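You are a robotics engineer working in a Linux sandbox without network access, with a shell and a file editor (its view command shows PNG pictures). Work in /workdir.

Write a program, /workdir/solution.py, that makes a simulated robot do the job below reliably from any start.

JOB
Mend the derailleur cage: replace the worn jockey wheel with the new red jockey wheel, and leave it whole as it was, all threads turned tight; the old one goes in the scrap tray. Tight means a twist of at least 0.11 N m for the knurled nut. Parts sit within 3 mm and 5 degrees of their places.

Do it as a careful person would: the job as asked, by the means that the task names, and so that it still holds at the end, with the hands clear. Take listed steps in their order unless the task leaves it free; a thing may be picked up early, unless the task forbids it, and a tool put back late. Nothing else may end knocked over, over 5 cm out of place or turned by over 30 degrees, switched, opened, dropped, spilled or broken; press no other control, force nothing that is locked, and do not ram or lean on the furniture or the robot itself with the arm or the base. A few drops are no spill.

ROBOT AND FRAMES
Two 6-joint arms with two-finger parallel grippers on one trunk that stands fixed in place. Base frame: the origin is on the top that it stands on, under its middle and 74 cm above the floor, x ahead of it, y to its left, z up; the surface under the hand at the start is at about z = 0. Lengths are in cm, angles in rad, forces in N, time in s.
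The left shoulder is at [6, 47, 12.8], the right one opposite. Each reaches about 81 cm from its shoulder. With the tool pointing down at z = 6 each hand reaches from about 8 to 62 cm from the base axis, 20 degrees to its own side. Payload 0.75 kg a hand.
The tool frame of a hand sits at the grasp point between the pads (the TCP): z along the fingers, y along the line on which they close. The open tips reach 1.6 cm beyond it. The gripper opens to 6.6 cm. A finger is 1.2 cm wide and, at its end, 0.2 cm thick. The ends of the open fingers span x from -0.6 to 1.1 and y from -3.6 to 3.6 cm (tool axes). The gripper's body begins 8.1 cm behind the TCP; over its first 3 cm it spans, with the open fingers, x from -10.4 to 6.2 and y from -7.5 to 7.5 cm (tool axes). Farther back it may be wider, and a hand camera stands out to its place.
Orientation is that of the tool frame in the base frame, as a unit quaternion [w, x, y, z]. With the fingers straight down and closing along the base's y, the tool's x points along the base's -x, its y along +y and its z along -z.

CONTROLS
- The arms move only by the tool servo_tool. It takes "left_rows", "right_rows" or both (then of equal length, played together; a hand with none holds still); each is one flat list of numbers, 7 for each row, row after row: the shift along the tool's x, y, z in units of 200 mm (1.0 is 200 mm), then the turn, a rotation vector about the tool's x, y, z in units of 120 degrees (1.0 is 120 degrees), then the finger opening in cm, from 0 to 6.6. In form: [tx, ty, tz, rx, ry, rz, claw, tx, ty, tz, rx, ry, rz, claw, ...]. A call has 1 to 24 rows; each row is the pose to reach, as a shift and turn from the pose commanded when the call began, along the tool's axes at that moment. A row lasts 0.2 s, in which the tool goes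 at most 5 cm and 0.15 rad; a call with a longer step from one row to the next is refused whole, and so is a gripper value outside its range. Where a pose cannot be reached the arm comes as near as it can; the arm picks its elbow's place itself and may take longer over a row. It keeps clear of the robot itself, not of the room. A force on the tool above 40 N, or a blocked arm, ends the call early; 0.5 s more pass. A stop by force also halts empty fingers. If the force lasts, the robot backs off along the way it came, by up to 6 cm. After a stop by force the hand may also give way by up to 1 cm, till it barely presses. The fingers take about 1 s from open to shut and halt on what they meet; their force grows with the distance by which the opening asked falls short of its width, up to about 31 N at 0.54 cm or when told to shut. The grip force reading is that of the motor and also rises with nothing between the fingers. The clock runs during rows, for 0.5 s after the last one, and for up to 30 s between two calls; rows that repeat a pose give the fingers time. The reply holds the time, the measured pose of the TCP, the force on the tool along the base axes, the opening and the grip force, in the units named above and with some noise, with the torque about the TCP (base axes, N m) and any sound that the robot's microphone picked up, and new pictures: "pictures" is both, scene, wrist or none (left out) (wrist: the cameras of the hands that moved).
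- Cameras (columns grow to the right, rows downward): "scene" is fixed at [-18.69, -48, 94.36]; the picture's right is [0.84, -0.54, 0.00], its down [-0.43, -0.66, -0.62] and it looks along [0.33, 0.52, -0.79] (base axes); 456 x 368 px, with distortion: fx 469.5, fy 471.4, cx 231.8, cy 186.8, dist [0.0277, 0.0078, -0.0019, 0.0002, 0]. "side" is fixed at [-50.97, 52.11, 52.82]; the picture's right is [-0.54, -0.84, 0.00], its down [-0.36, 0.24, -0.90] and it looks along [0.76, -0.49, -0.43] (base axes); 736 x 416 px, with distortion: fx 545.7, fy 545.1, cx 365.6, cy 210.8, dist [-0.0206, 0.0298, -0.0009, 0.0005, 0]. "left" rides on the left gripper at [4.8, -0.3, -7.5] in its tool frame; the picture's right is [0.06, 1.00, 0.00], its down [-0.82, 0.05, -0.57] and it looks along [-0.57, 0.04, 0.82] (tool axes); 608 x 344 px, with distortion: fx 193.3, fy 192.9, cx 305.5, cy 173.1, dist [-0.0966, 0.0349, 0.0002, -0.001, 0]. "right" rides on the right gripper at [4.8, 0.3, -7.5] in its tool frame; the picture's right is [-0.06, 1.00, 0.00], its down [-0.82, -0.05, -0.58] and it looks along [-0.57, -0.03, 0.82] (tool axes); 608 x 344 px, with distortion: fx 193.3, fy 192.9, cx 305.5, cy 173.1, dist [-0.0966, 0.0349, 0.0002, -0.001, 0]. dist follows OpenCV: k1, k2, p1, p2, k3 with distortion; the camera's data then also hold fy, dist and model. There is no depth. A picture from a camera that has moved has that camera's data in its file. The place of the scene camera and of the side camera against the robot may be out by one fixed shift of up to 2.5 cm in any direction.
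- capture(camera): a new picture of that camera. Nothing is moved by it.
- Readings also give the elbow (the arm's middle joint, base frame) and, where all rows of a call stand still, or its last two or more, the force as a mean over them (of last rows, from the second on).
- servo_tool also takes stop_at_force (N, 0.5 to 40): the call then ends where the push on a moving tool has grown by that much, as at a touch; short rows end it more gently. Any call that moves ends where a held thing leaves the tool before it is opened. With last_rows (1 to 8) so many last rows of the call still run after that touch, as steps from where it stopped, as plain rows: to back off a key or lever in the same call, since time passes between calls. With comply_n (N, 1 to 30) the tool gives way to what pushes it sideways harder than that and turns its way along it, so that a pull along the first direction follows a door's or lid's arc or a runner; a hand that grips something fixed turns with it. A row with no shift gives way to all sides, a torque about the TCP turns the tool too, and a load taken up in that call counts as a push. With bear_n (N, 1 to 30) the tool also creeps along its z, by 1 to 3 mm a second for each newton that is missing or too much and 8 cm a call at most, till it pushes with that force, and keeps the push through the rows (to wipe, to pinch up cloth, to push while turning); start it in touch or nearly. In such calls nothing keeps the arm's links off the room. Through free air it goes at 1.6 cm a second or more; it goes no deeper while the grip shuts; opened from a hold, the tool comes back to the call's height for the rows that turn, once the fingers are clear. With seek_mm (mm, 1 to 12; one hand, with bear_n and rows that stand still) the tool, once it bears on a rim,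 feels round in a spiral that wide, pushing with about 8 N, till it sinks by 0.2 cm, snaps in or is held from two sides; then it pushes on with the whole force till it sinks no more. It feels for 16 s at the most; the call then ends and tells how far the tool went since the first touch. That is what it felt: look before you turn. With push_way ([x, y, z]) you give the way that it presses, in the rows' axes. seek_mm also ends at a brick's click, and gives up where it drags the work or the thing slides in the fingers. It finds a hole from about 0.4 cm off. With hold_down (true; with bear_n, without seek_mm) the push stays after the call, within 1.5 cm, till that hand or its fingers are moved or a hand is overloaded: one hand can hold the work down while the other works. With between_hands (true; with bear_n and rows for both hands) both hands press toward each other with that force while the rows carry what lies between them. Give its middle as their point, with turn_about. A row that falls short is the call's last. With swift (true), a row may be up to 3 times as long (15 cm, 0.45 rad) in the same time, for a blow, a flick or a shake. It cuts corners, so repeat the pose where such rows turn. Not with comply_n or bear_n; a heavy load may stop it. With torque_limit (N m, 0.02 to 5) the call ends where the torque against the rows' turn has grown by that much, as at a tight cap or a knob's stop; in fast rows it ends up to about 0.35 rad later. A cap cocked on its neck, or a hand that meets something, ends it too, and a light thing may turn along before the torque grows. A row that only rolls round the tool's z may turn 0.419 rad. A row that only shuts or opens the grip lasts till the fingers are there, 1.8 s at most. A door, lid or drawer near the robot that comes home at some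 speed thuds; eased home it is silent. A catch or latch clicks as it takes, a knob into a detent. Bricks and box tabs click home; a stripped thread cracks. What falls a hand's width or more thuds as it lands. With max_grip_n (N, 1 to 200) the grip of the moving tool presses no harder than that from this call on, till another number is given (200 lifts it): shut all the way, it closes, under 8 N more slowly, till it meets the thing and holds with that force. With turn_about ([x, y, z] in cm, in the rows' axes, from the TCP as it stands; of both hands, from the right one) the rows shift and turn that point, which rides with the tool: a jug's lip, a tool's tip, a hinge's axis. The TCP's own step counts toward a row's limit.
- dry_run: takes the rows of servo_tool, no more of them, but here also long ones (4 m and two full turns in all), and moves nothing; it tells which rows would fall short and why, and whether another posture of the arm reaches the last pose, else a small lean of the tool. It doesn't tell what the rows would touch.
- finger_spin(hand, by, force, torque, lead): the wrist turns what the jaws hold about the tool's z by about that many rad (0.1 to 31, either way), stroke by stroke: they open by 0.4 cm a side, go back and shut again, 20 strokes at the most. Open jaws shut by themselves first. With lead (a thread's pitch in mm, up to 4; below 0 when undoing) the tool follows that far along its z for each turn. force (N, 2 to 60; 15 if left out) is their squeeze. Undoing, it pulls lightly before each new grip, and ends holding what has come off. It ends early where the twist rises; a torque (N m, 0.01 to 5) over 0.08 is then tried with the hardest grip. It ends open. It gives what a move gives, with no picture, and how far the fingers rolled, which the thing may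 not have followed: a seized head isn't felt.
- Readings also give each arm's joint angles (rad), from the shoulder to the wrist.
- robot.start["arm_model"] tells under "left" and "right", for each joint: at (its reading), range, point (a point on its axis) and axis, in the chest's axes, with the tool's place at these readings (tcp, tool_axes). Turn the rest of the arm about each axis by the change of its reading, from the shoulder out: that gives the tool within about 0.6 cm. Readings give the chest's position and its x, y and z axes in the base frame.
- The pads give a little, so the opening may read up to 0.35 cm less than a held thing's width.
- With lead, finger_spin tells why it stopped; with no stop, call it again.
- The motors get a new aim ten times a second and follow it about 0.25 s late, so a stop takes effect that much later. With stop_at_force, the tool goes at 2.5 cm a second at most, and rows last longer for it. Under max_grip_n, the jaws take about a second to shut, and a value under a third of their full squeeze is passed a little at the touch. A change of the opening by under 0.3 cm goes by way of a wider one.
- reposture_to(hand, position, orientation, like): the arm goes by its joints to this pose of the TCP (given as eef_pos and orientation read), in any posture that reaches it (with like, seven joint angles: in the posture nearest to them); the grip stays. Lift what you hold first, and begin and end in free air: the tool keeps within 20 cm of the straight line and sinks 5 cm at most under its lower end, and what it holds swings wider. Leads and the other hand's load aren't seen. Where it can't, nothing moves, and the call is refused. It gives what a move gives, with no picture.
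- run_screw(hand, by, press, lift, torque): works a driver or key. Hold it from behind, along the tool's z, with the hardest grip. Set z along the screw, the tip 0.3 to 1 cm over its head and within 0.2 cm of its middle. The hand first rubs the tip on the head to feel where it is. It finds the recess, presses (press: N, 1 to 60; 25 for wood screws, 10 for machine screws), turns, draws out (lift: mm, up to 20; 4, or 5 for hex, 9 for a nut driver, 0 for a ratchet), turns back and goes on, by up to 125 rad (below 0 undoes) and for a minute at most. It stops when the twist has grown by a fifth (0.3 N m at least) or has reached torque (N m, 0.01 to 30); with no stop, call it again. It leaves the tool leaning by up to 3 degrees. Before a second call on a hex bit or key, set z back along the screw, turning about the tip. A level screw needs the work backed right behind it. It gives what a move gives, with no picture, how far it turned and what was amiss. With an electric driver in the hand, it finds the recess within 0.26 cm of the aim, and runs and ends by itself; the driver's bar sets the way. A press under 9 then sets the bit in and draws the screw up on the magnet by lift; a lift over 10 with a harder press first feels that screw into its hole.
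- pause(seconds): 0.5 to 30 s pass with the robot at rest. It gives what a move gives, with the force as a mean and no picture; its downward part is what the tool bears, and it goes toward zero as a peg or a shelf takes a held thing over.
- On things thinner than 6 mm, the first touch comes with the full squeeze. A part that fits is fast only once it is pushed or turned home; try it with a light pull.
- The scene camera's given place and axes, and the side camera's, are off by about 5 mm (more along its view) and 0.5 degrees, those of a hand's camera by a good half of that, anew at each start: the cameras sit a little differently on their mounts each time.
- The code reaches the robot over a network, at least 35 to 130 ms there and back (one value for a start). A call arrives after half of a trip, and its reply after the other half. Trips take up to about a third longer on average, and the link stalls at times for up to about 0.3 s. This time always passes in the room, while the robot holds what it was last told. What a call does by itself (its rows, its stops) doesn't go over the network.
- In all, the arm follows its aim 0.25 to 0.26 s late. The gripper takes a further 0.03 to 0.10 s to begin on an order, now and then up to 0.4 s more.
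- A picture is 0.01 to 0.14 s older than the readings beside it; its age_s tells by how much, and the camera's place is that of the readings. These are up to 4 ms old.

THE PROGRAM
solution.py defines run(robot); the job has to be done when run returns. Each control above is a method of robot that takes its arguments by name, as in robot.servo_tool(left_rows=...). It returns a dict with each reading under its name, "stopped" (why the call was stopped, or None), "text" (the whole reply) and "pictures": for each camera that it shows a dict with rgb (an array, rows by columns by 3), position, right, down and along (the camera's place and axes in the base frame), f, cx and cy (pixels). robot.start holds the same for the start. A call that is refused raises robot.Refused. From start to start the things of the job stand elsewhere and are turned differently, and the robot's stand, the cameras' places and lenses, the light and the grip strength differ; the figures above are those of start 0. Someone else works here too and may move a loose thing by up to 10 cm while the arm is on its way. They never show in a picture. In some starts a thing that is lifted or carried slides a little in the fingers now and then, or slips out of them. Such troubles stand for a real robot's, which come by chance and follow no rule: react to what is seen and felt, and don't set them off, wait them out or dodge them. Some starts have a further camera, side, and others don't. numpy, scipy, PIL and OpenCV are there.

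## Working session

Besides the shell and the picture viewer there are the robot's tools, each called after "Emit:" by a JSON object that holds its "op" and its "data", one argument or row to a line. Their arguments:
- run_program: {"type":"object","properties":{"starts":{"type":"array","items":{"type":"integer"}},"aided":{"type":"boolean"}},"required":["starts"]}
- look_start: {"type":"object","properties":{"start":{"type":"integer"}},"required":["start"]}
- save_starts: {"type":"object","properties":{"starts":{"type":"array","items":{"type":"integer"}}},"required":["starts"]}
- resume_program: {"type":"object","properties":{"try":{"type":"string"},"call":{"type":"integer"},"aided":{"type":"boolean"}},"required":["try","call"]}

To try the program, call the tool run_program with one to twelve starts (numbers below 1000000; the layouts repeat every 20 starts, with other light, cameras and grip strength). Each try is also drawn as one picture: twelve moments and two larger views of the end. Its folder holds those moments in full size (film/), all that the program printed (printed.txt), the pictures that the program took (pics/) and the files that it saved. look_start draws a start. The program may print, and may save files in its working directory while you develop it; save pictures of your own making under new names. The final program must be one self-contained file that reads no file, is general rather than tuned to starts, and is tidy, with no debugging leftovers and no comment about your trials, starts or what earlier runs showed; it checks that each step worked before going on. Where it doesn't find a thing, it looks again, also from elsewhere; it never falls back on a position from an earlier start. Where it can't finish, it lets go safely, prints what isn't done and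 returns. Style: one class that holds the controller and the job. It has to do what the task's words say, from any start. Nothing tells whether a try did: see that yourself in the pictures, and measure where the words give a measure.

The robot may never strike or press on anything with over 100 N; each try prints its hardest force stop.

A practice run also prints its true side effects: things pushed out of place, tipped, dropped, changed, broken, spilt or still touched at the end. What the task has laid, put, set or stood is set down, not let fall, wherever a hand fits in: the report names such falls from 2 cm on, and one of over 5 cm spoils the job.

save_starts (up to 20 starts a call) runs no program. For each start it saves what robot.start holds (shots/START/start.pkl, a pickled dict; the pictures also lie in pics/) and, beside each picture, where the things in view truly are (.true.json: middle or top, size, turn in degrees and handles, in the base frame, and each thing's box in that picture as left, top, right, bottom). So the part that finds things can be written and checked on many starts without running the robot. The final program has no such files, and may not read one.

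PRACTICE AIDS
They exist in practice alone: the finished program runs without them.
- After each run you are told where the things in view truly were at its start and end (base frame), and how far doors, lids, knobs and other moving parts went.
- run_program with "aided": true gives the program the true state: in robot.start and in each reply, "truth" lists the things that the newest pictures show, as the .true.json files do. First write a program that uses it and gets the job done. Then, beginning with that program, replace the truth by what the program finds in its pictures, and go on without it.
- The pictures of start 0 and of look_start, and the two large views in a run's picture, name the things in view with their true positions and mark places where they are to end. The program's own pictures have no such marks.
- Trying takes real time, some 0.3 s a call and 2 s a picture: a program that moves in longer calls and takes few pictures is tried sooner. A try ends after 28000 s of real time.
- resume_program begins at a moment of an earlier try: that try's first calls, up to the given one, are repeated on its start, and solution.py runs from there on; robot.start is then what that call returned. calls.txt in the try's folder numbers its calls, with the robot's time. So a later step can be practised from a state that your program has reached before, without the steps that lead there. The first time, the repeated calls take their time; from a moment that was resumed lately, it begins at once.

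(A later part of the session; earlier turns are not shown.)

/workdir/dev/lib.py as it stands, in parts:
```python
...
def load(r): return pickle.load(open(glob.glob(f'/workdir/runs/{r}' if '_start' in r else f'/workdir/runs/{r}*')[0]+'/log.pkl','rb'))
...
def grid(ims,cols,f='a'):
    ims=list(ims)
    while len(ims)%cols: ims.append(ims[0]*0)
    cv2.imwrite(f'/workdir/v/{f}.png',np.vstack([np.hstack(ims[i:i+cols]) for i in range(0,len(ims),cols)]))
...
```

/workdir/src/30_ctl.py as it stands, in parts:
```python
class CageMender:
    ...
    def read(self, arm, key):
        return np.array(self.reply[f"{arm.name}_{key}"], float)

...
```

Emit:
{"op": "run_program", "data": {
  "starts": [6000,6101,6202,6303,6404,6505,6606,6707,6808,6909,7010,7114]
}}

```text
start 6000: the program ran to its end; ended at 1654 s after 1158 calls; force stops 0; side effects: none; picture: runs/057_start6000/film.png
truly, at the start (base frame, cm): red jockey wheel middle [12.0, 4.2, 5.4], turned -90.0 degrees; bearing seal middle [12.0, 4.2, 6.0], turned -90.0 degrees; red jockey wheel middle [10.4, -23.2, 2.2], turned -62.0 degrees; bearing seal middle [12.0, -4.2, 6.0], turned -90.0 degrees; cage plate middle [12.0, 0.0, 7.3], turned -90.0 degrees; knurled nut middle [12.0, 4.2, 7.7], turned -90.0 degrees; knurled nut middle [12.0, -4.2, 7.7], turned -90.0 degrees; worn jockey wheel middle [12.0, -4.2, 5.4], turned -90.0 degrees; scrap tray top [12.0, 28.0, 0.4], turned -90.0 degrees; leaflet middle [43.2, -1.1, 13.3], turned -88.0 degrees; oil can middle [49.8, 43.1, 9.3], turned -104.0 degrees; wheel rest middle [10.4, -23.2, 0.9], turned -62.0 degrees; scrap tray middle [12.0, 28.0, 1.5], turned -90.0 degrees
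truly, at the end (base frame, cm): red jockey wheel middle [12.0, 4.2, 5.4], turned -90.0 degrees; bearing seal middle [12.0, 4.2, 6.0], turned -90.0 degrees; dust cover middle [12.0, 4.2, 6.4], turned -90.0 degrees; red jockey wheel middle [12.0, -4.2, 5.4], turned -137.0 degrees; bearing seal middle [12.0, -4.2, 6.0], turned -92.0 degrees; dust cover middle [12.0, -4.2, 6.4], turned -90.0 degrees; cage plate middle [12.0, -0.1, 7.3], turned -90.0 degrees; knurled nut middle [12.0, 4.2, 7.6], turned -59.0 degrees; knurled nut middle [12.0, -4.2, 7.7], turned -27.0 degrees; worn jockey wheel middle [12.2, 28.1, 0.8], turned -91.0 degrees; scrap tray top [12.0, 28.0, 0.4], turned -90.0 degrees; scrap tray middle [12.0, 28.0, 1.5], turned -90.0 degrees; wheel rest middle [10.4, -23.2, 0.9], turned -62.0 degrees; leaflet middle [43.2, -1.1, 13.3], turned -88.0 degrees; oil can middle [49.8, 43.1, 9.3], turned -104.0 degrees; masking tape middle [52.2, -43.0, 1.3], turned -76.0 degrees
The cage is mended.
calls 1159 pics 92 cpu 31

start 6101: the program ran to its end; ended at 1457 s after 1087 calls; force stops 0; side effects: none; picture: runs/057_start6101/film.png
truly, at the start (base frame, cm): red jockey wheel middle [12.0, 4.2, 5.4], turned -90.0 degrees; bearing seal middle [12.0, 4.2, 6.0], turned -90.0 degrees; red jockey wheel middle [15.0, -22.1, 2.2], turned -119.0 degrees; bearing seal middle [12.0, -4.2, 6.0], turned -90.0 degrees; cage plate middle [12.0, 0.0, 7.3], turned -90.0 degrees; knurled nut middle [12.0, 4.2, 7.7], turned -90.0 degrees; knurled nut middle [12.0, -4.2, 7.7], turned -90.0 degrees; worn jockey wheel middle [12.0, -4.2, 5.4], turned -90.0 degrees; scrap tray top [12.0, 28.0, 0.4], turned -90.0 degrees; leaflet middle [41.9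, -10.5, 13.3], turned -77.0 degrees; oil can middle [49.8, 43.0, 9.3], turned -104.0 degrees; scrap tray middle [12.0, 28.0, 1.5], turned -90.0 degrees; wheel rest middle [15.0, -22.1, 0.9], turned -119.0 degrees
truly, at the end (base frame, cm): red jockey wheel middle [12.0, 4.2, 5.4], turned -90.0 degrees; bearing seal middle [12.0, 4.2, 6.0], turned -90.0 degrees; dust cover middle [12.0, 4.2, 6.4], turned -90.0 degrees; red jockey wheel middle [12.0, -4.2, 5.4], turned 137.0 degrees; bearing seal middle [12.0, -4.2, 6.0], turned -92.0 degrees; dust cover middle [12.0, -4.2, 6.4], turned -90.0 degrees; cage plate middle [12.0, -0.1, 7.3], turned -90.0 degrees; knurled nut middle [12.0, 4.2, 7.6], turned -74.0 degrees; knurled nut middle [12.0, -4.2, 7.6], turned -70.0 degrees; worn jockey wheel middle [12.2, 28.3, 0.8], turned -90.0 degrees; scrap tray top [12.0, 27.9, 0.4], turned -90.0 degrees; scrap tray middle [12.0, 27.9, 1.5], turned -90.0 degrees; wheel rest middle [15.0, -22.1, 0.9], turned -119.0 degrees; leaflet middle [41.9, -10.5, 13.3], turned -77.0 degrees; oil can middle [49.8, 43.0, 9.3], turned -104.0 degrees; masking tape middle [52.2, -43.0, 1.3], turned -76.0 degrees
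The cage is mended.
calls 1088 pics 91 cpu 29

start 6202: the program ran to its end; ended at 1521 s after 1140 calls; force stops 0; side effects: none; picture: runs/057_start6202/film.png
truly, at the start (base frame, cm): red jockey wheel middle [12.0, 4.2, 5.4], turned -90.0 degrees; bearing seal middle [12.0, 4.2, 6.0], turned -90.0 degrees; red jockey wheel middle [16.7, -26.3, 2.2], turned -97.0 degrees; bearing seal middle [12.0, -4.2, 6.0], turned -90.0 degrees; cage plate middle [12.0, 0.0, 7.3], turned -90.0 degrees; knurled nut middle [12.0, 4.2, 7.7], turned -90.0 degrees; knurled nut middle [12.0, -4.2, 7.7], turned -90.0 degrees; worn jockey wheel middle [12.0, -4.2, 5.4], turned -90.0 degrees; scrap tray top [12.0, 28.0, 0.4], turned -90.0 degrees; oil can middle [49.8, 43.0, 9.3], turned -104.0 degrees; leaflet middle [41.5, -12.0, 13.3], turned -78.0 degrees; wheel rest middle [16.7, -26.3, 0.9], turned -97.0 degrees; scrap tray middle [12.0, 28.0, 1.5], turned -90.0 degrees
truly, at the end (base frame, cm): red jockey wheel middle [12.0, 4.2, 5.4], turned -90.0 degrees; bearing seal middle [12.0, 4.2, 6.0], turned -90.0 degrees; dust cover middle [12.0, 4.2, 6.4], turned -90.0 degrees; red jockey wheel middle [12.0, -4.2, 5.4], turned -127.0 degrees; bearing seal middle [12.0, -4.2, 6.0], turned -90.0 degrees; dust cover middle [12.0, -4.2, 6.4], turned -90.0 degrees; cage plate middle [12.0, -0.1, 7.3], turned -90.0 degrees; knurled nut middle [12.0, 4.2, 7.7], turned -17.0 degrees; knurled nut middle [12.0, -4.2, 7.7], turned -19.0 degrees; worn jockey wheel middle [12.4, 28.1, 0.8], turned -90.0 degrees; scrap tray top [12.0, 28.0, 0.4], turned -90.0 degrees; wheel rest middle [16.7, -26.2, 0.9], turned -97.0 degrees; scrap tray middle [12.0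, 28.0, 1.5], turned -90.0 degrees; leaflet middle [41.5, -12.0, 13.3], turned -78.0 degrees; oil can middle [49.8, 43.0, 9.3], turned -104.0 degrees; masking tape middle [52.2, -43.0, 1.3], turned -76.0 degrees
The cage is mended.
calls 1141 pics 91 cpu 31

start 6303: the program ran to its end; ended at 1510 s after 1077 calls; force stops 0; side effects: none; picture: runs/057_start6303/film.png
truly, at the start (base frame, cm): red jockey wheel middle [12.0, 4.2, 5.4], turned -90.0 degrees; bearing seal middle [12.0, 4.2, 6.0], turned -90.0 degrees; red jockey wheel middle [11.3, -20.3, 2.2], turned -113.0 degrees; bearing seal middle [12.0, -4.2, 6.0], turned -90.0 degrees; cage plate middle [12.0, 0.0, 7.3], turned -90.0 degrees; knurled nut middle [12.0, 4.2, 7.7], turned -90.0 degrees; knurled nut middle [12.0, -4.2, 7.7], turned -90.0 degrees; worn jockey wheel middle [12.0, -4.2, 5.4], turned -90.0 degrees; scrap tray top [12.0, 28.0, 0.4], turned -90.0 degrees; leaflet middle [42.4, -11.7, 13.3], turned -106.0 degrees; wheel rest middle [11.3, -20.3, 0.9], turned -113.0 degrees; oil can middle [49.8, 43.1, 9.3], turned -104.0 degrees; scrap tray middle [12.0, 28.0, 1.5], turned -90.0 degrees
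truly, at the end (base frame, cm): red jockey wheel middle [12.0, 4.2, 5.4], turned -90.0 degrees; bearing seal middle [12.0, 4.2, 6.0], turned -90.0 degrees; dust cover middle [12.0, 4.2, 6.4], turned -90.0 degrees; red jockey wheel middle [12.0, -4.2, 5.4], turned 127.0 degrees; bearing seal middle [12.0, -4.2, 6.0], turned -91.0 degrees; dust cover middle [12.0, -4.2, 6.4], turned -90.0 degrees; cage plate middle [12.1, -0.1, 7.3], turned -90.0 degrees; knurled nut middle [12.0, 4.2, 7.6], turned -111.0 degrees; knurled nut middle [12.0, -4.2, 7.6], turned -87.0 degrees; worn jockey wheel middle [12.4, 28.3, 0.8], turned -91.0 degrees; scrap tray top [12.0, 28.0, 0.4], turned -90.0 degrees; scrap tray middle [12.0, 28.0, 1.5], turned -90.0 degrees; wheel rest middle [11.3, -20.3, 0.9], turned -113.0 degrees; leaflet middle [42.4, -11.7, 13.3], turned -106.0 degrees; oil can middle [49.8, 43.1, 9.3], turned -104.0 degrees; masking tape middle [52.2, -43.0, 1.3], turned -76.0 degrees
The cage is mended.
calls 1078 pics 91 cpu 29

start 6404: the program ran to its end; ended at 1534 s after 1117 calls; force stops 0; side effects: none; picture: runs/057_start6404/film.png
truly, at the start (base frame, cm): red jockey wheel middle [12.0, 4.2, 5.4], turned -90.0 degrees; bearing seal middle [12.0, 4.2, 6.0], turned -90.0 degrees; red jockey wheel middle [11.8, -26.6, 2.2], turned -85.0 degrees; bearing seal middle [12.0, -4.2, 6.0], turned -90.0 degrees; cage plate middle [12.0, 0.0, 7.3], turned -90.0 degrees; knurled nut middle [12.0, 4.2, 7.7], turned -90.0 degrees; knurled nut middle [12.0, -4.2, 7.7], turned -90.0 degrees; worn jockey wheel middle [12.0, -4.2, 5.4], turned -90.0 degrees; scrap tray top [12.0, 28.0, 0.4], turned -90.0 degrees; leaflet middle [38.7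, 7.0, 13.3], turned -72.0 degrees; oil can middle [49.8, 43.1, 9.3], turned -104.0 degrees; scrap tray middle [12.0, 28.0, 1.5], turned -90.0 degrees; wheel rest middle [11.8, -26.6, 0.9], turned -85.0 degrees
truly, at the end (base frame, cm): red jockey wheel middle [12.0, 4.2, 5.4], turned -90.0 degrees; bearing seal middle [12.0, 4.2, 6.0], turned -90.0 degrees; dust cover middle [12.0, 4.2, 6.4], turned -90.0 degrees; red jockey wheel middle [12.0, -4.2, 5.4], turned -130.0 degrees; bearing seal middle [12.0, -4.2, 6.0], turned -90.0 degrees; dust cover middle [12.0, -4.2, 6.4], turned -90.0 degrees; cage plate middle [12.1, 0.0, 7.3], turned -90.0 degrees; knurled nut middle [12.0, 4.2, 7.6], turned -72.0 degrees; knurled nut middle [12.0, -4.2, 7.6], turned -74.0 degrees; worn jockey wheel middle [12.2, 28.2, 0.8], turned -90.0 degrees; scrap tray top [12.0, 28.0, 0.4], turned -90.0 degrees; wheel rest middle [11.8, -26.6, 0.9], turned -85.0 degrees; scrap tray middle [12.0, 28.0, 1.5], turned -90.0 degrees; leaflet middle [38.7, 7.0, 13.3], turned -72.0 degrees; oil can middle [49.8, 43.1, 9.3], turned -104.0 degrees; masking tape middle [52.2, -43.0, 1.3], turned -76.0 degrees
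The cage is mended.
calls 1118 pics 92 cpu 30

start 6505: the program ran to its end; ended at 1480 s after 1034 calls; force stops 0; side effects: none; picture: runs/057_start6505/film.png
truly, at the start (base frame, cm): red jockey wheel middle [12.0, -0.8, 5.4], turned -90.0 degrees; bearing seal middle [12.0, -0.8, 6.0], turned -90.0 degrees; red jockey wheel middle [5.5, -17.8, 2.2], turned -53.0 degrees; bearing seal middle [12.0, -9.2, 6.0], turned -90.0 degrees; cage plate middle [12.0, -5.0, 7.3], turned -90.0 degrees; knurled nut middle [12.0, -0.8, 7.7], turned -90.0 degrees; knurled nut middle [12.0, -9.2, 7.7], turned -90.0 degrees; worn jockey wheel middle [12.0, -9.2, 5.4], turned -90.0 degrees; leaflet middle [45.4, -9.9, 13.3], turned -99.0 degrees; scrap tray middle [12.0, 23.0, 1.5], turned -90.0 degrees; oil can middle [49.8, 38.0, 9.3], turned -104.0 degrees; wheel rest middle [5.5, -17.8, 0.9], turned -53.0 degrees
truly, at the end (base frame, cm): red jockey wheel middle [12.0, -0.8, 5.4], turned -90.0 degrees; bearing seal middle [12.0, -0.8, 6.0], turned -90.0 degrees; dust cover middle [12.0, -0.8, 6.4], turned -90.0 degrees; red jockey wheel middle [12.0, -9.2, 5.4], turned -128.0 degrees; bearing seal middle [12.0, -9.2, 6.0], turned -90.0 degrees; dust cover middle [12.0, -9.2, 6.4], turned -90.0 degrees; cage plate middle [12.0, -5.0, 7.3], turned -90.0 degrees; knurled nut middle [12.0, -0.8, 7.6], turned -55.0 degrees; knurled nut middle [12.0, -9.2, 7.6], turned -58.0 degrees; worn jockey wheel middle [12.3, 23.0, 0.8], turned -90.0 degrees; scrap tray top [12.0, 23.0, 0.4], turned -90.0 degrees; scrap tray middle [12.0, 23.0, 1.5], turned -90.0 degrees; wheel rest middle [5.5, -17.8, 0.9], turned -53.0 degrees; leaflet middle [45.4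, -9.9, 13.3], turned -99.0 degrees; oil can middle [49.8, 38.0, 9.3], turned -104.0 degrees
The cage is mended.
calls 1035 pics 91 cpu 28

start 6606: the program ran to its end; ended at 992 s after 722 calls; force stops 0; side effects: none; picture: runs/057_start6606/film.png
truly, at the start (base frame, cm): red jockey wheel middle [12.0, 4.2, 5.4], turned -90.0 degrees; bearing seal middle [12.0, 4.2, 6.0], turned -90.0 degrees; red jockey wheel middle [1.7, -15.5, 2.2], turned -55.0 degrees; bearing seal middle [12.0, -4.2, 6.0], turned -90.0 degrees; cage plate middle [12.0, 0.0, 7.3], turned -90.0 degrees; knurled nut middle [12.0, 4.2, 7.7], turned -90.0 degrees; knurled nut middle [12.0, -4.2, 7.7], turned -90.0 degrees; worn jockey wheel middle [12.0, -4.2, 5.4], turned -90.0 degrees; scrap tray top [12.0, 28.0, 0.4], turned -90.0 degrees; leaflet middle [39.4, -5.9, 13.3], turned -100.0 degrees; oil can middle [49.8, 43.1, 9.3], turned -104.0 degrees; scrap tray middle [12.0, 28.0, 1.5], turned -90.0 degrees; wheel rest middle [1.7, -15.5, 0.9], turned -55.0 degrees
truly, at the end (base frame, cm): red jockey wheel middle [12.0, 4.2, 5.4], turned -90.0 degrees; bearing seal middle [12.0, 4.2, 6.0], turned -90.0 degrees; dust cover middle [12.0, 4.2, 6.4], turned -90.0 degrees; red jockey wheel middle [5.5, -1.3, 0.8], turned 77.0 degrees; bearing seal middle [14.1, -22.8, 0.2], turned -15.0 degrees; dust cover middle [9.4, -21.1, 0.2], turned -15.0 degrees; cage plate middle [18.9, -25.0, 0.7], turned -89.0 degrees; knurled nut middle [17.6, -16.9, 0.6], turned -110.0 degrees; knurled nut middle [12.2, -16.9, 0.6], turned -109.0 degrees; worn jockey wheel middle [12.1, 28.1, 0.8], turned -90.0 degrees; scrap tray top [12.0, 28.0, 0.4], turned -90.0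 degrees; scrap tray middle [12.0, 28.0, 1.5], turned -90.0 degrees; wheel rest middle [1.7, -15.5, 0.9], turned -55.0 degrees; leaflet middle [39.4, -5.9, 13.3], turned -100.0 degrees; oil can middle [49.8, 43.1, 9.3], turned -104.0 degrees; masking tape middle [52.2, -43.0, 1.3], turned -76.0 degrees
552 Trouble while trying to put the new wheel on: the new wheel slipped out of the fingers.
586 Trouble while trying to put the new wheel on: the new wheel was not found.
619 Trouble while trying to put the new wheel on: the new wheel was not found.
652 Trouble while trying to put the new wheel on: the new wheel was not found.
685 Trouble while trying to put the new wheel on: the new wheel was not found.
718 Trouble while trying to put the new wheel on: the new wheel was not found.
Not done: put the new wheel on; put the bearing seal on; put the dust cover on; put the cage plate on; screw a nut on tight; screw a nut on tight
calls 723 pics 119 cpu 28

start 6707: the program ran to its end; ended at 1753 s after 1272 calls; force stops 0; side effects: none; picture: runs/057_start6707/film.png
truly, at the start (base frame, cm): red jockey wheel middle [12.0, -0.8, 5.4], turned -90.0 degrees; bearing seal middle [12.0, -0.8, 6.0], turned -90.0 degrees; red jockey wheel middle [16.5, -24.2, 2.2], turned -67.0 degrees; bearing seal middle [12.0, -9.2, 6.0], turned -90.0 degrees; cage plate middle [12.0, -5.0, 7.3], turned -90.0 degrees; knurled nut middle [12.0, -0.8, 7.7], turned -90.0 degrees; knurled nut middle [12.0, -9.2, 7.7], turned -90.0 degrees; worn jockey wheel middle [12.0, -9.2, 5.4], turned -90.0 degrees; scrap tray top [12.0, 23.0, 0.4], turned -90.0 degrees; leaflet middle [42.8, -12.8, 13.3], turned -76.0 degrees; wheel rest middle [16.5, -24.2, 0.9], turned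 -67.0 degrees; scrap tray middle [12.0, 23.0, 1.5], turned -90.0 degrees; oil can middle [49.8, 38.1, 9.3], turned -104.0 degrees; masking tape middle [52.2, -48.0, 1.3], turned -76.0 degrees
truly, at the end (base frame, cm): red jockey wheel middle [12.0, -0.8, 5.4], turned -90.0 degrees; bearing seal middle [12.0, -0.8, 6.0], turned -90.0 degrees; dust cover middle [12.0, -0.8, 6.4], turned -90.0 degrees; red jockey wheel middle [12.0, -9.2, 5.4], turned -128.0 degrees; bearing seal middle [12.0, -9.2, 6.0], turned -91.0 degrees; cage plate middle [12.0, -5.1, 7.3], turned -90.0 degrees; knurled nut middle [12.0, -0.8, 7.6], turned -72.0 degrees; knurled nut middle [12.0, -9.2, 7.6], turned -62.0 degrees; worn jockey wheel middle [12.2, 23.2, 0.8], turned -90.0 degrees; scrap tray top [12.0, 22.9, 0.4], turned -90.0 degrees; wheel rest middle [16.5, -24.1, 0.9], turned -67.0 degrees; scrap tray middle [12.0, 22.9, 1.5], turned -90.0 degrees; leaflet middle [42.8, -12.8, 13.3], turned -76.0 degrees; oil can middle [49.8, 38.1, 9.3], turned -104.0 degrees
561 Trouble while trying to put the worn wheel in the scrap tray: the fingers did not get round the worn wheel.
The cage is mended.
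calls 1273 pics 104 cpu 35

start 6808: the simulator could not run this start; take another

start 6909: the program ran to its end; ended at 1577 s after 1179 calls; force stops 0; side effects: none; picture: runs/057_start6909/film.png
truly, at the start (base frame, cm): red jockey wheel middle [12.0, 4.2, 5.4], turned -90.0 degrees; bearing seal middle [12.0, 4.2, 6.0], turned -90.0 degrees; red jockey wheel middle [20.0, -17.6, 2.2], turned -96.0 degrees; bearing seal middle [12.0, -4.2, 6.0], turned -90.0 degrees; cage plate middle [12.0, 0.0, 7.3], turned -90.0 degrees; knurled nut middle [12.0, 4.2, 7.7], turned -90.0 degrees; knurled nut middle [12.0, -4.2, 7.7], turned -90.0 degrees; worn jockey wheel middle [12.0, -4.2, 5.4], turned -90.0 degrees; scrap tray top [12.0, 28.0, 0.4], turned -90.0 degrees; masking tape middle [52.2, -43.0, 1.3], turned -76.0 degrees; oil can middle [49.8, 43.0, 9.3], turned -104.0 degrees; scrap tray middle [12.0, 28.0, 1.5], turned -90.0 degrees; leaflet middle [43.4, -11.2, 13.3], turned -82.0 degrees; wheel rest middle [20.0, -17.6, 0.9], turned -96.0 degrees
truly, at the end (base frame, cm): red jockey wheel middle [12.0, 4.2, 5.4], turned -90.0 degrees; bearing seal middle [12.0, 4.2, 6.0], turned -90.0 degrees; red jockey wheel middle [12.0, -4.2, 5.4], turned -126.0 degrees; bearing seal middle [12.0, -4.2, 6.0], turned -90.0 degrees; cage plate middle [12.1, -0.1, 7.3], turned -90.0 degrees; knurled nut middle [12.0, 4.2, 7.6], turned -64.0 degrees; knurled nut middle [12.0, -4.2, 7.6], turned -81.0 degrees; worn jockey wheel middle [12.4, 28.1, 0.8], turned -90.0 degrees; scrap tray top [12.0, 27.9, 0.4], turned -90.0 degrees; scrap tray middle [12.0, 27.9, 1.5], turned -90.0 degrees; wheel rest middle [20.0, -17.6,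 0.9], turned -96.0 degrees; leaflet middle [43.4, -11.2, 13.3], turned -82.0 degrees; oil can middle [49.8, 43.0, 9.3], turned -104.0 degrees; masking tape middle [52.2, -43.0, 1.3], turned -76.0 degrees
788 Trouble while trying to screw a nut on tight: the fingers did not shut on the nut.
The cage is mended.
calls 1180 pics 100 cpu 33

start 7010: the program ran to its end; ended at 1481 s after 1092 calls; force stops 0; side effects: none; picture: runs/057_start7010/film.png
truly, at the start (base frame, cm): red jockey wheel middle [12.0, 4.2, 5.4], turned -90.0 degrees; bearing seal middle [12.0, 4.2, 6.0], turned -90.0 degrees; red jockey wheel middle [16.3, -24.7, 2.2], turned -64.0 degrees; bearing seal middle [12.0, -4.2, 6.0], turned -90.0 degrees; cage plate middle [12.0, 0.0, 7.3], turned -90.0 degrees; knurled nut middle [12.0, 4.2, 7.7], turned -90.0 degrees; knurled nut middle [12.0, -4.2, 7.7], turned -90.0 degrees; worn jockey wheel middle [12.0, -4.2, 5.4], turned -90.0 degrees; scrap tray top [12.0, 28.0, 0.4], turned -90.0 degrees; leaflet middle [41.1, -5.8, 13.3], turned -104.0 degrees; oil can middle [49.8, 43.1, 9.3], turned -104.0 degrees; wheel rest middle [16.3, -24.7, 0.9], turned -64.0 degrees; scrap tray middle [12.0, 28.0, 1.5], turned -90.0 degrees
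truly, at the end (base frame, cm): red jockey wheel middle [12.0, 4.2, 5.4], turned -90.0 degrees; bearing seal middle [12.0, 4.2, 6.0], turned -90.0 degrees; dust cover middle [12.0, 4.2, 6.4], turned -90.0 degrees; red jockey wheel middle [12.0, -4.1, 5.4], turned -124.0 degrees; bearing seal middle [12.0, -4.2, 6.0], turned -90.0 degrees; cage plate middle [12.0, 0.1, 7.3], turned -90.0 degrees; knurled nut middle [12.0, 4.2, 7.6], turned -76.0 degrees; knurled nut middle [12.0, -4.2, 7.6], turned -80.0 degrees; worn jockey wheel middle [12.4, 28.1, 0.8], turned -90.0 degrees; scrap tray top [12.0, 27.9, 0.4], turned -90.0 degrees; wheel rest middle [16.3, -24.7, 0.9], turned -64.0 degrees; scrap tray middle [12.0, 27.9, 1.5], turned -90.0 degrees; leaflet middle [41.1, -5.8, 13.3], turned -104.0 degrees; oil can middle [49.8, 43.1, 9.3], turned -104.0 degrees; masking tape middle [52.2, -43.0, 1.3], turned -76.0 degrees
The cage is mended.
calls 1093 pics 92 cpu 29

start 7114: the program ran to its end; ended at 1462 s after 1092 calls; force stops 0; side effects: none; picture: runs/057_start7114/film.png
truly, at the start (base frame, cm): red jockey wheel middle [12.0, 4.2, 5.4], turned -90.0 degrees; bearing seal middle [12.0, 4.2, 6.0], turned -90.0 degrees; red jockey wheel middle [5.3, -24.1, 2.2], turned -124.0 degrees; bearing seal middle [12.0, -4.2, 6.0], turned -90.0 degrees; dust cover middle [12.0, -4.2, 6.4], turned -90.0 degrees; cage plate middle [12.0, 0.0, 7.3], turned -90.0 degrees; knurled nut middle [12.0, 4.2, 7.7], turned -90.0 degrees; knurled nut middle [12.0, -4.2, 7.7], turned -90.0 degrees; worn jockey wheel middle [12.0, -4.2, 5.4], turned -90.0 degrees; scrap tray top [12.0, 28.0, 0.4], turned -90.0 degrees; leaflet middle [38.4,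 -6.9, 13.3], turned -105.0 degrees; scrap tray middle [12.0, 28.0, 1.5], turned -90.0 degrees; oil can middle [49.8, 43.0, 9.3], turned -104.0 degrees; wheel rest middle [5.3, -24.1, 0.9], turned -124.0 degrees
truly, at the end (base frame, cm): red jockey wheel middle [12.0, 4.2, 5.4], turned -90.0 degrees; bearing seal middle [12.0, 4.2, 6.0], turned -90.0 degrees; dust cover middle [12.0, 4.2, 6.4], turned -90.0 degrees; red jockey wheel middle [12.0, -4.2, 5.4], turned 132.0 degrees; bearing seal middle [12.0, -4.2, 6.0], turned -90.0 degrees; dust cover middle [12.0, -4.2, 6.4], turned -90.0 degrees; cage plate middle [12.0, -0.1, 7.3], turned -90.0 degrees; knurled nut middle [12.0, 4.2, 7.7], turned -17.0 degrees; knurled nut middle [12.0, -4.2, 7.7], turned -3.0 degrees; worn jockey wheel middle [12.3, 27.9, 0.8], turned -91.0 degrees; scrap tray top [12.0, 27.9, 0.4], turned -90.0 degrees; scrap tray middle [12.0, 27.9, 1.5], turned -90.0 degrees; wheel rest middle [5.3, -24.1, 0.9], turned -124.0 degrees; leaflet middle [38.4, -6.9, 13.3], turned -105.0 degrees; oil can middle [49.8, 43.0, 9.3], turned -104.0 degrees; masking tape middle [52.2, -43.0, 1.3], turned -76.0 degrees
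The cage is mended.
calls 1093 pics 95 cpu 30
```

```bash
cd /workdir; grep -n -B16 -A12 -m1 "MISHAP" runs/057_start6606/out.txt | cut -c1-170; cat > /tmp/a.py <<'E'
exec(open('/workdir/dev/lib.py').read())
L=load('057_start6606'); I=[i for i,e in enumerate(L) if e.get('pictures') and 550<i<586]; print(I)
grid([L[i]['pictures'][L[i]['hand']]['rgb'][...,::-1] for i in I if L[i]['hand']=='right'][:8],2)
E
python3 /tmp/a.py
```

```text
552-537 PIC e_off/bring_in_reach/locate/examine/look
553-538 attempt/put_on/take_off/grip/travel/move r 749.9 [-10.38 -15.56   4.96] tilt [-0.2 -0.3] yaw 75 F [-0.8  1.2  1.4] Mz -0.01 w 6.56 g 0.1 {'stop_at_force': 18}
554-539 mpt/put_on/take_off/grip/touch_down/move r 751.3 [-10.36 -15.51   3.67] tilt [-0.1 -0.3] yaw 75 F [-0.1  0.5  1.7] Mz 0.01 w 6.56 g 0.1 
555-540 mpt/put_on/take_off/grip/touch_down/move r 752.4 [-10.35 -15.5    3.46] tilt [-0.1 -0.3] yaw 75 F [-0.6  0.5  1.7] Mz -0.02 w 6.56 g 0.0 
556-541 mpt/put_on/take_off/grip/touch_down/move r 753.4 [-10.27 -15.53   3.31] tilt [ 0.1 -0. ] yaw 75 F [-0.8  0.2  0.6] Mz 0.01 w 6.56 g 0.1 
557-542 mpt/put_on/take_off/grip/touch_down/move r 754.5 [-10.27 -15.52   3.12] tilt [-0.2 -0. ] yaw 75 F [-1.   0.4  0.9] Mz 0.01 w 6.56 g 0.1 
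558-543 attempt/put_on/take_off/grip/move r 756.0 [-10.31 -15.4    3.73] tilt [-0.2  0.1] yaw 75 F [ 0.2 -0.3 -1.6] Mz 0.01 w 6.56 g 0.2 
559-544 attempt/put_on/take_off/grip/settle/move r 757.0 [-10.2  -15.49   3.73] tilt [0.1 0.2] yaw 75 F [ 0.2  2.3 -0.1] Mz 0.02 w 6.56 g 0.1 
560-545 attempt/put_on/take_off/grip/fingers r 758.8 [-10.21 -15.48   3.74] tilt [-0.1  0.5] yaw 75 F [-0.8  2.2  1. ] Mz -0.05 w 5.31 g 32.7 
561-546 attempt/put_on/take_off/lift/move r 760.4 [-10.23 -15.5    4.69] tilt [-0.1  0.1] yaw 75 F [ 0.9 -0.1 -2.6] Mz 0.0 w 5.31 g 32.6 
562-547 attempt/put_on/take_off/lift/move r 762.7 [-10.21 -15.53   7.87] tilt [-0.  0.] yaw 75 F [-0.5 -0.2 -1.9] Mz 0.01 w 5.31 g 32.4 
563-548 PIC attempt/put_on/take_off/check_hold/look
564-hold new wheel [ 0.01 -0.02 -0.   -0.    0.    0.  ] 35 0.97 0.97 
565-549 attempt/put_on/slide_on/travel/move r 764.4 [-10.2  -15.52  11.6 ] tilt [-0.1  0. ] yaw 75 F [-0.2  0.  -2.2] Mz -0.04 w 5.31 g 32.8 
566-550 attempt/put_on/slide_on/travel/move r 766.7 [ -2.03 -10.61  11.57] tilt [0.3 0.2] yaw 30 F [-0.5 -3.1 -1.3] Mz 0.03 w 5.31 g 33.0 
567-551 attempt/put_on/slide_on/travel/move r 768.9 [-0.01 -4.13 11.62] tilt [0.3 0.7] yaw -0 F [0.6 0.6 0.6] Mz -0.03 w 0.0 g 10.5  stopped in row 6 (right hand): the he
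568:MISHAP put the new wheel on the new wheel slipped out of the fingers
569-552 PIC attempt/recover/look
570-None
571-553 attempt/recover/fingers r 770.3 [ 0.01 -4.26 11.63] tilt [0.3 0.4] yaw -0 F [ 0.6 -0.8 -0.4] Mz -0.04 w 1.31 g 0.0 
572-554 PIC attempt/recover/look
573-None
574-555 attempt/recover/step_back/travel/move l 771.7 [ 3.88 26.67 20.08] tilt [-0.2  0.6] yaw -58 F [1.4 0.1 1.3] Mz -0.01 w 6.59 g 0.0 
575-556 ach/locate/examine/look_down/travel/move r 773.0 [ 1.28 -9.06 11.4 ] tilt [0.  0.2] yaw 0 F [ 0.4  3.9 -0.5] Mz -0.04 w 6.56 g 0.0 
576-557 ach/locate/examine/look_down/travel/move r 774.2 [ 1.28 -9.28 11.48] tilt [-0.2 -0.5] yaw 0 F [-0.8 -0.7 -1.5] Mz -0.01 w 6.56 g 0.0 
577-558 PIC g_in_reach/locate/examine/look_down/look
578-559 each/locate/survey/look_down/travel/move r 775.9 [ 0.43 -4.15 17.81] tilt [ 0.2 -0. ] yaw -0 F [-0.1 -4.5 -2.3] Mz 0.01 w 6.56 g 0.0 
579-560 each/locate/survey/look_down/travel/move r 777.1 [ 0.32 -4.06 18.  ] tilt [-0.1  0.2] yaw -0 F [ 0.9 -2.5 -0.9] Mz -0.05 w 6.56 g 0.1 
580-561 PIC ng_in_reach/locate/survey/look_down/look
[552, 554, 558, 561, 564, 567, 570, 573, 576, 579, 582, 585]
```

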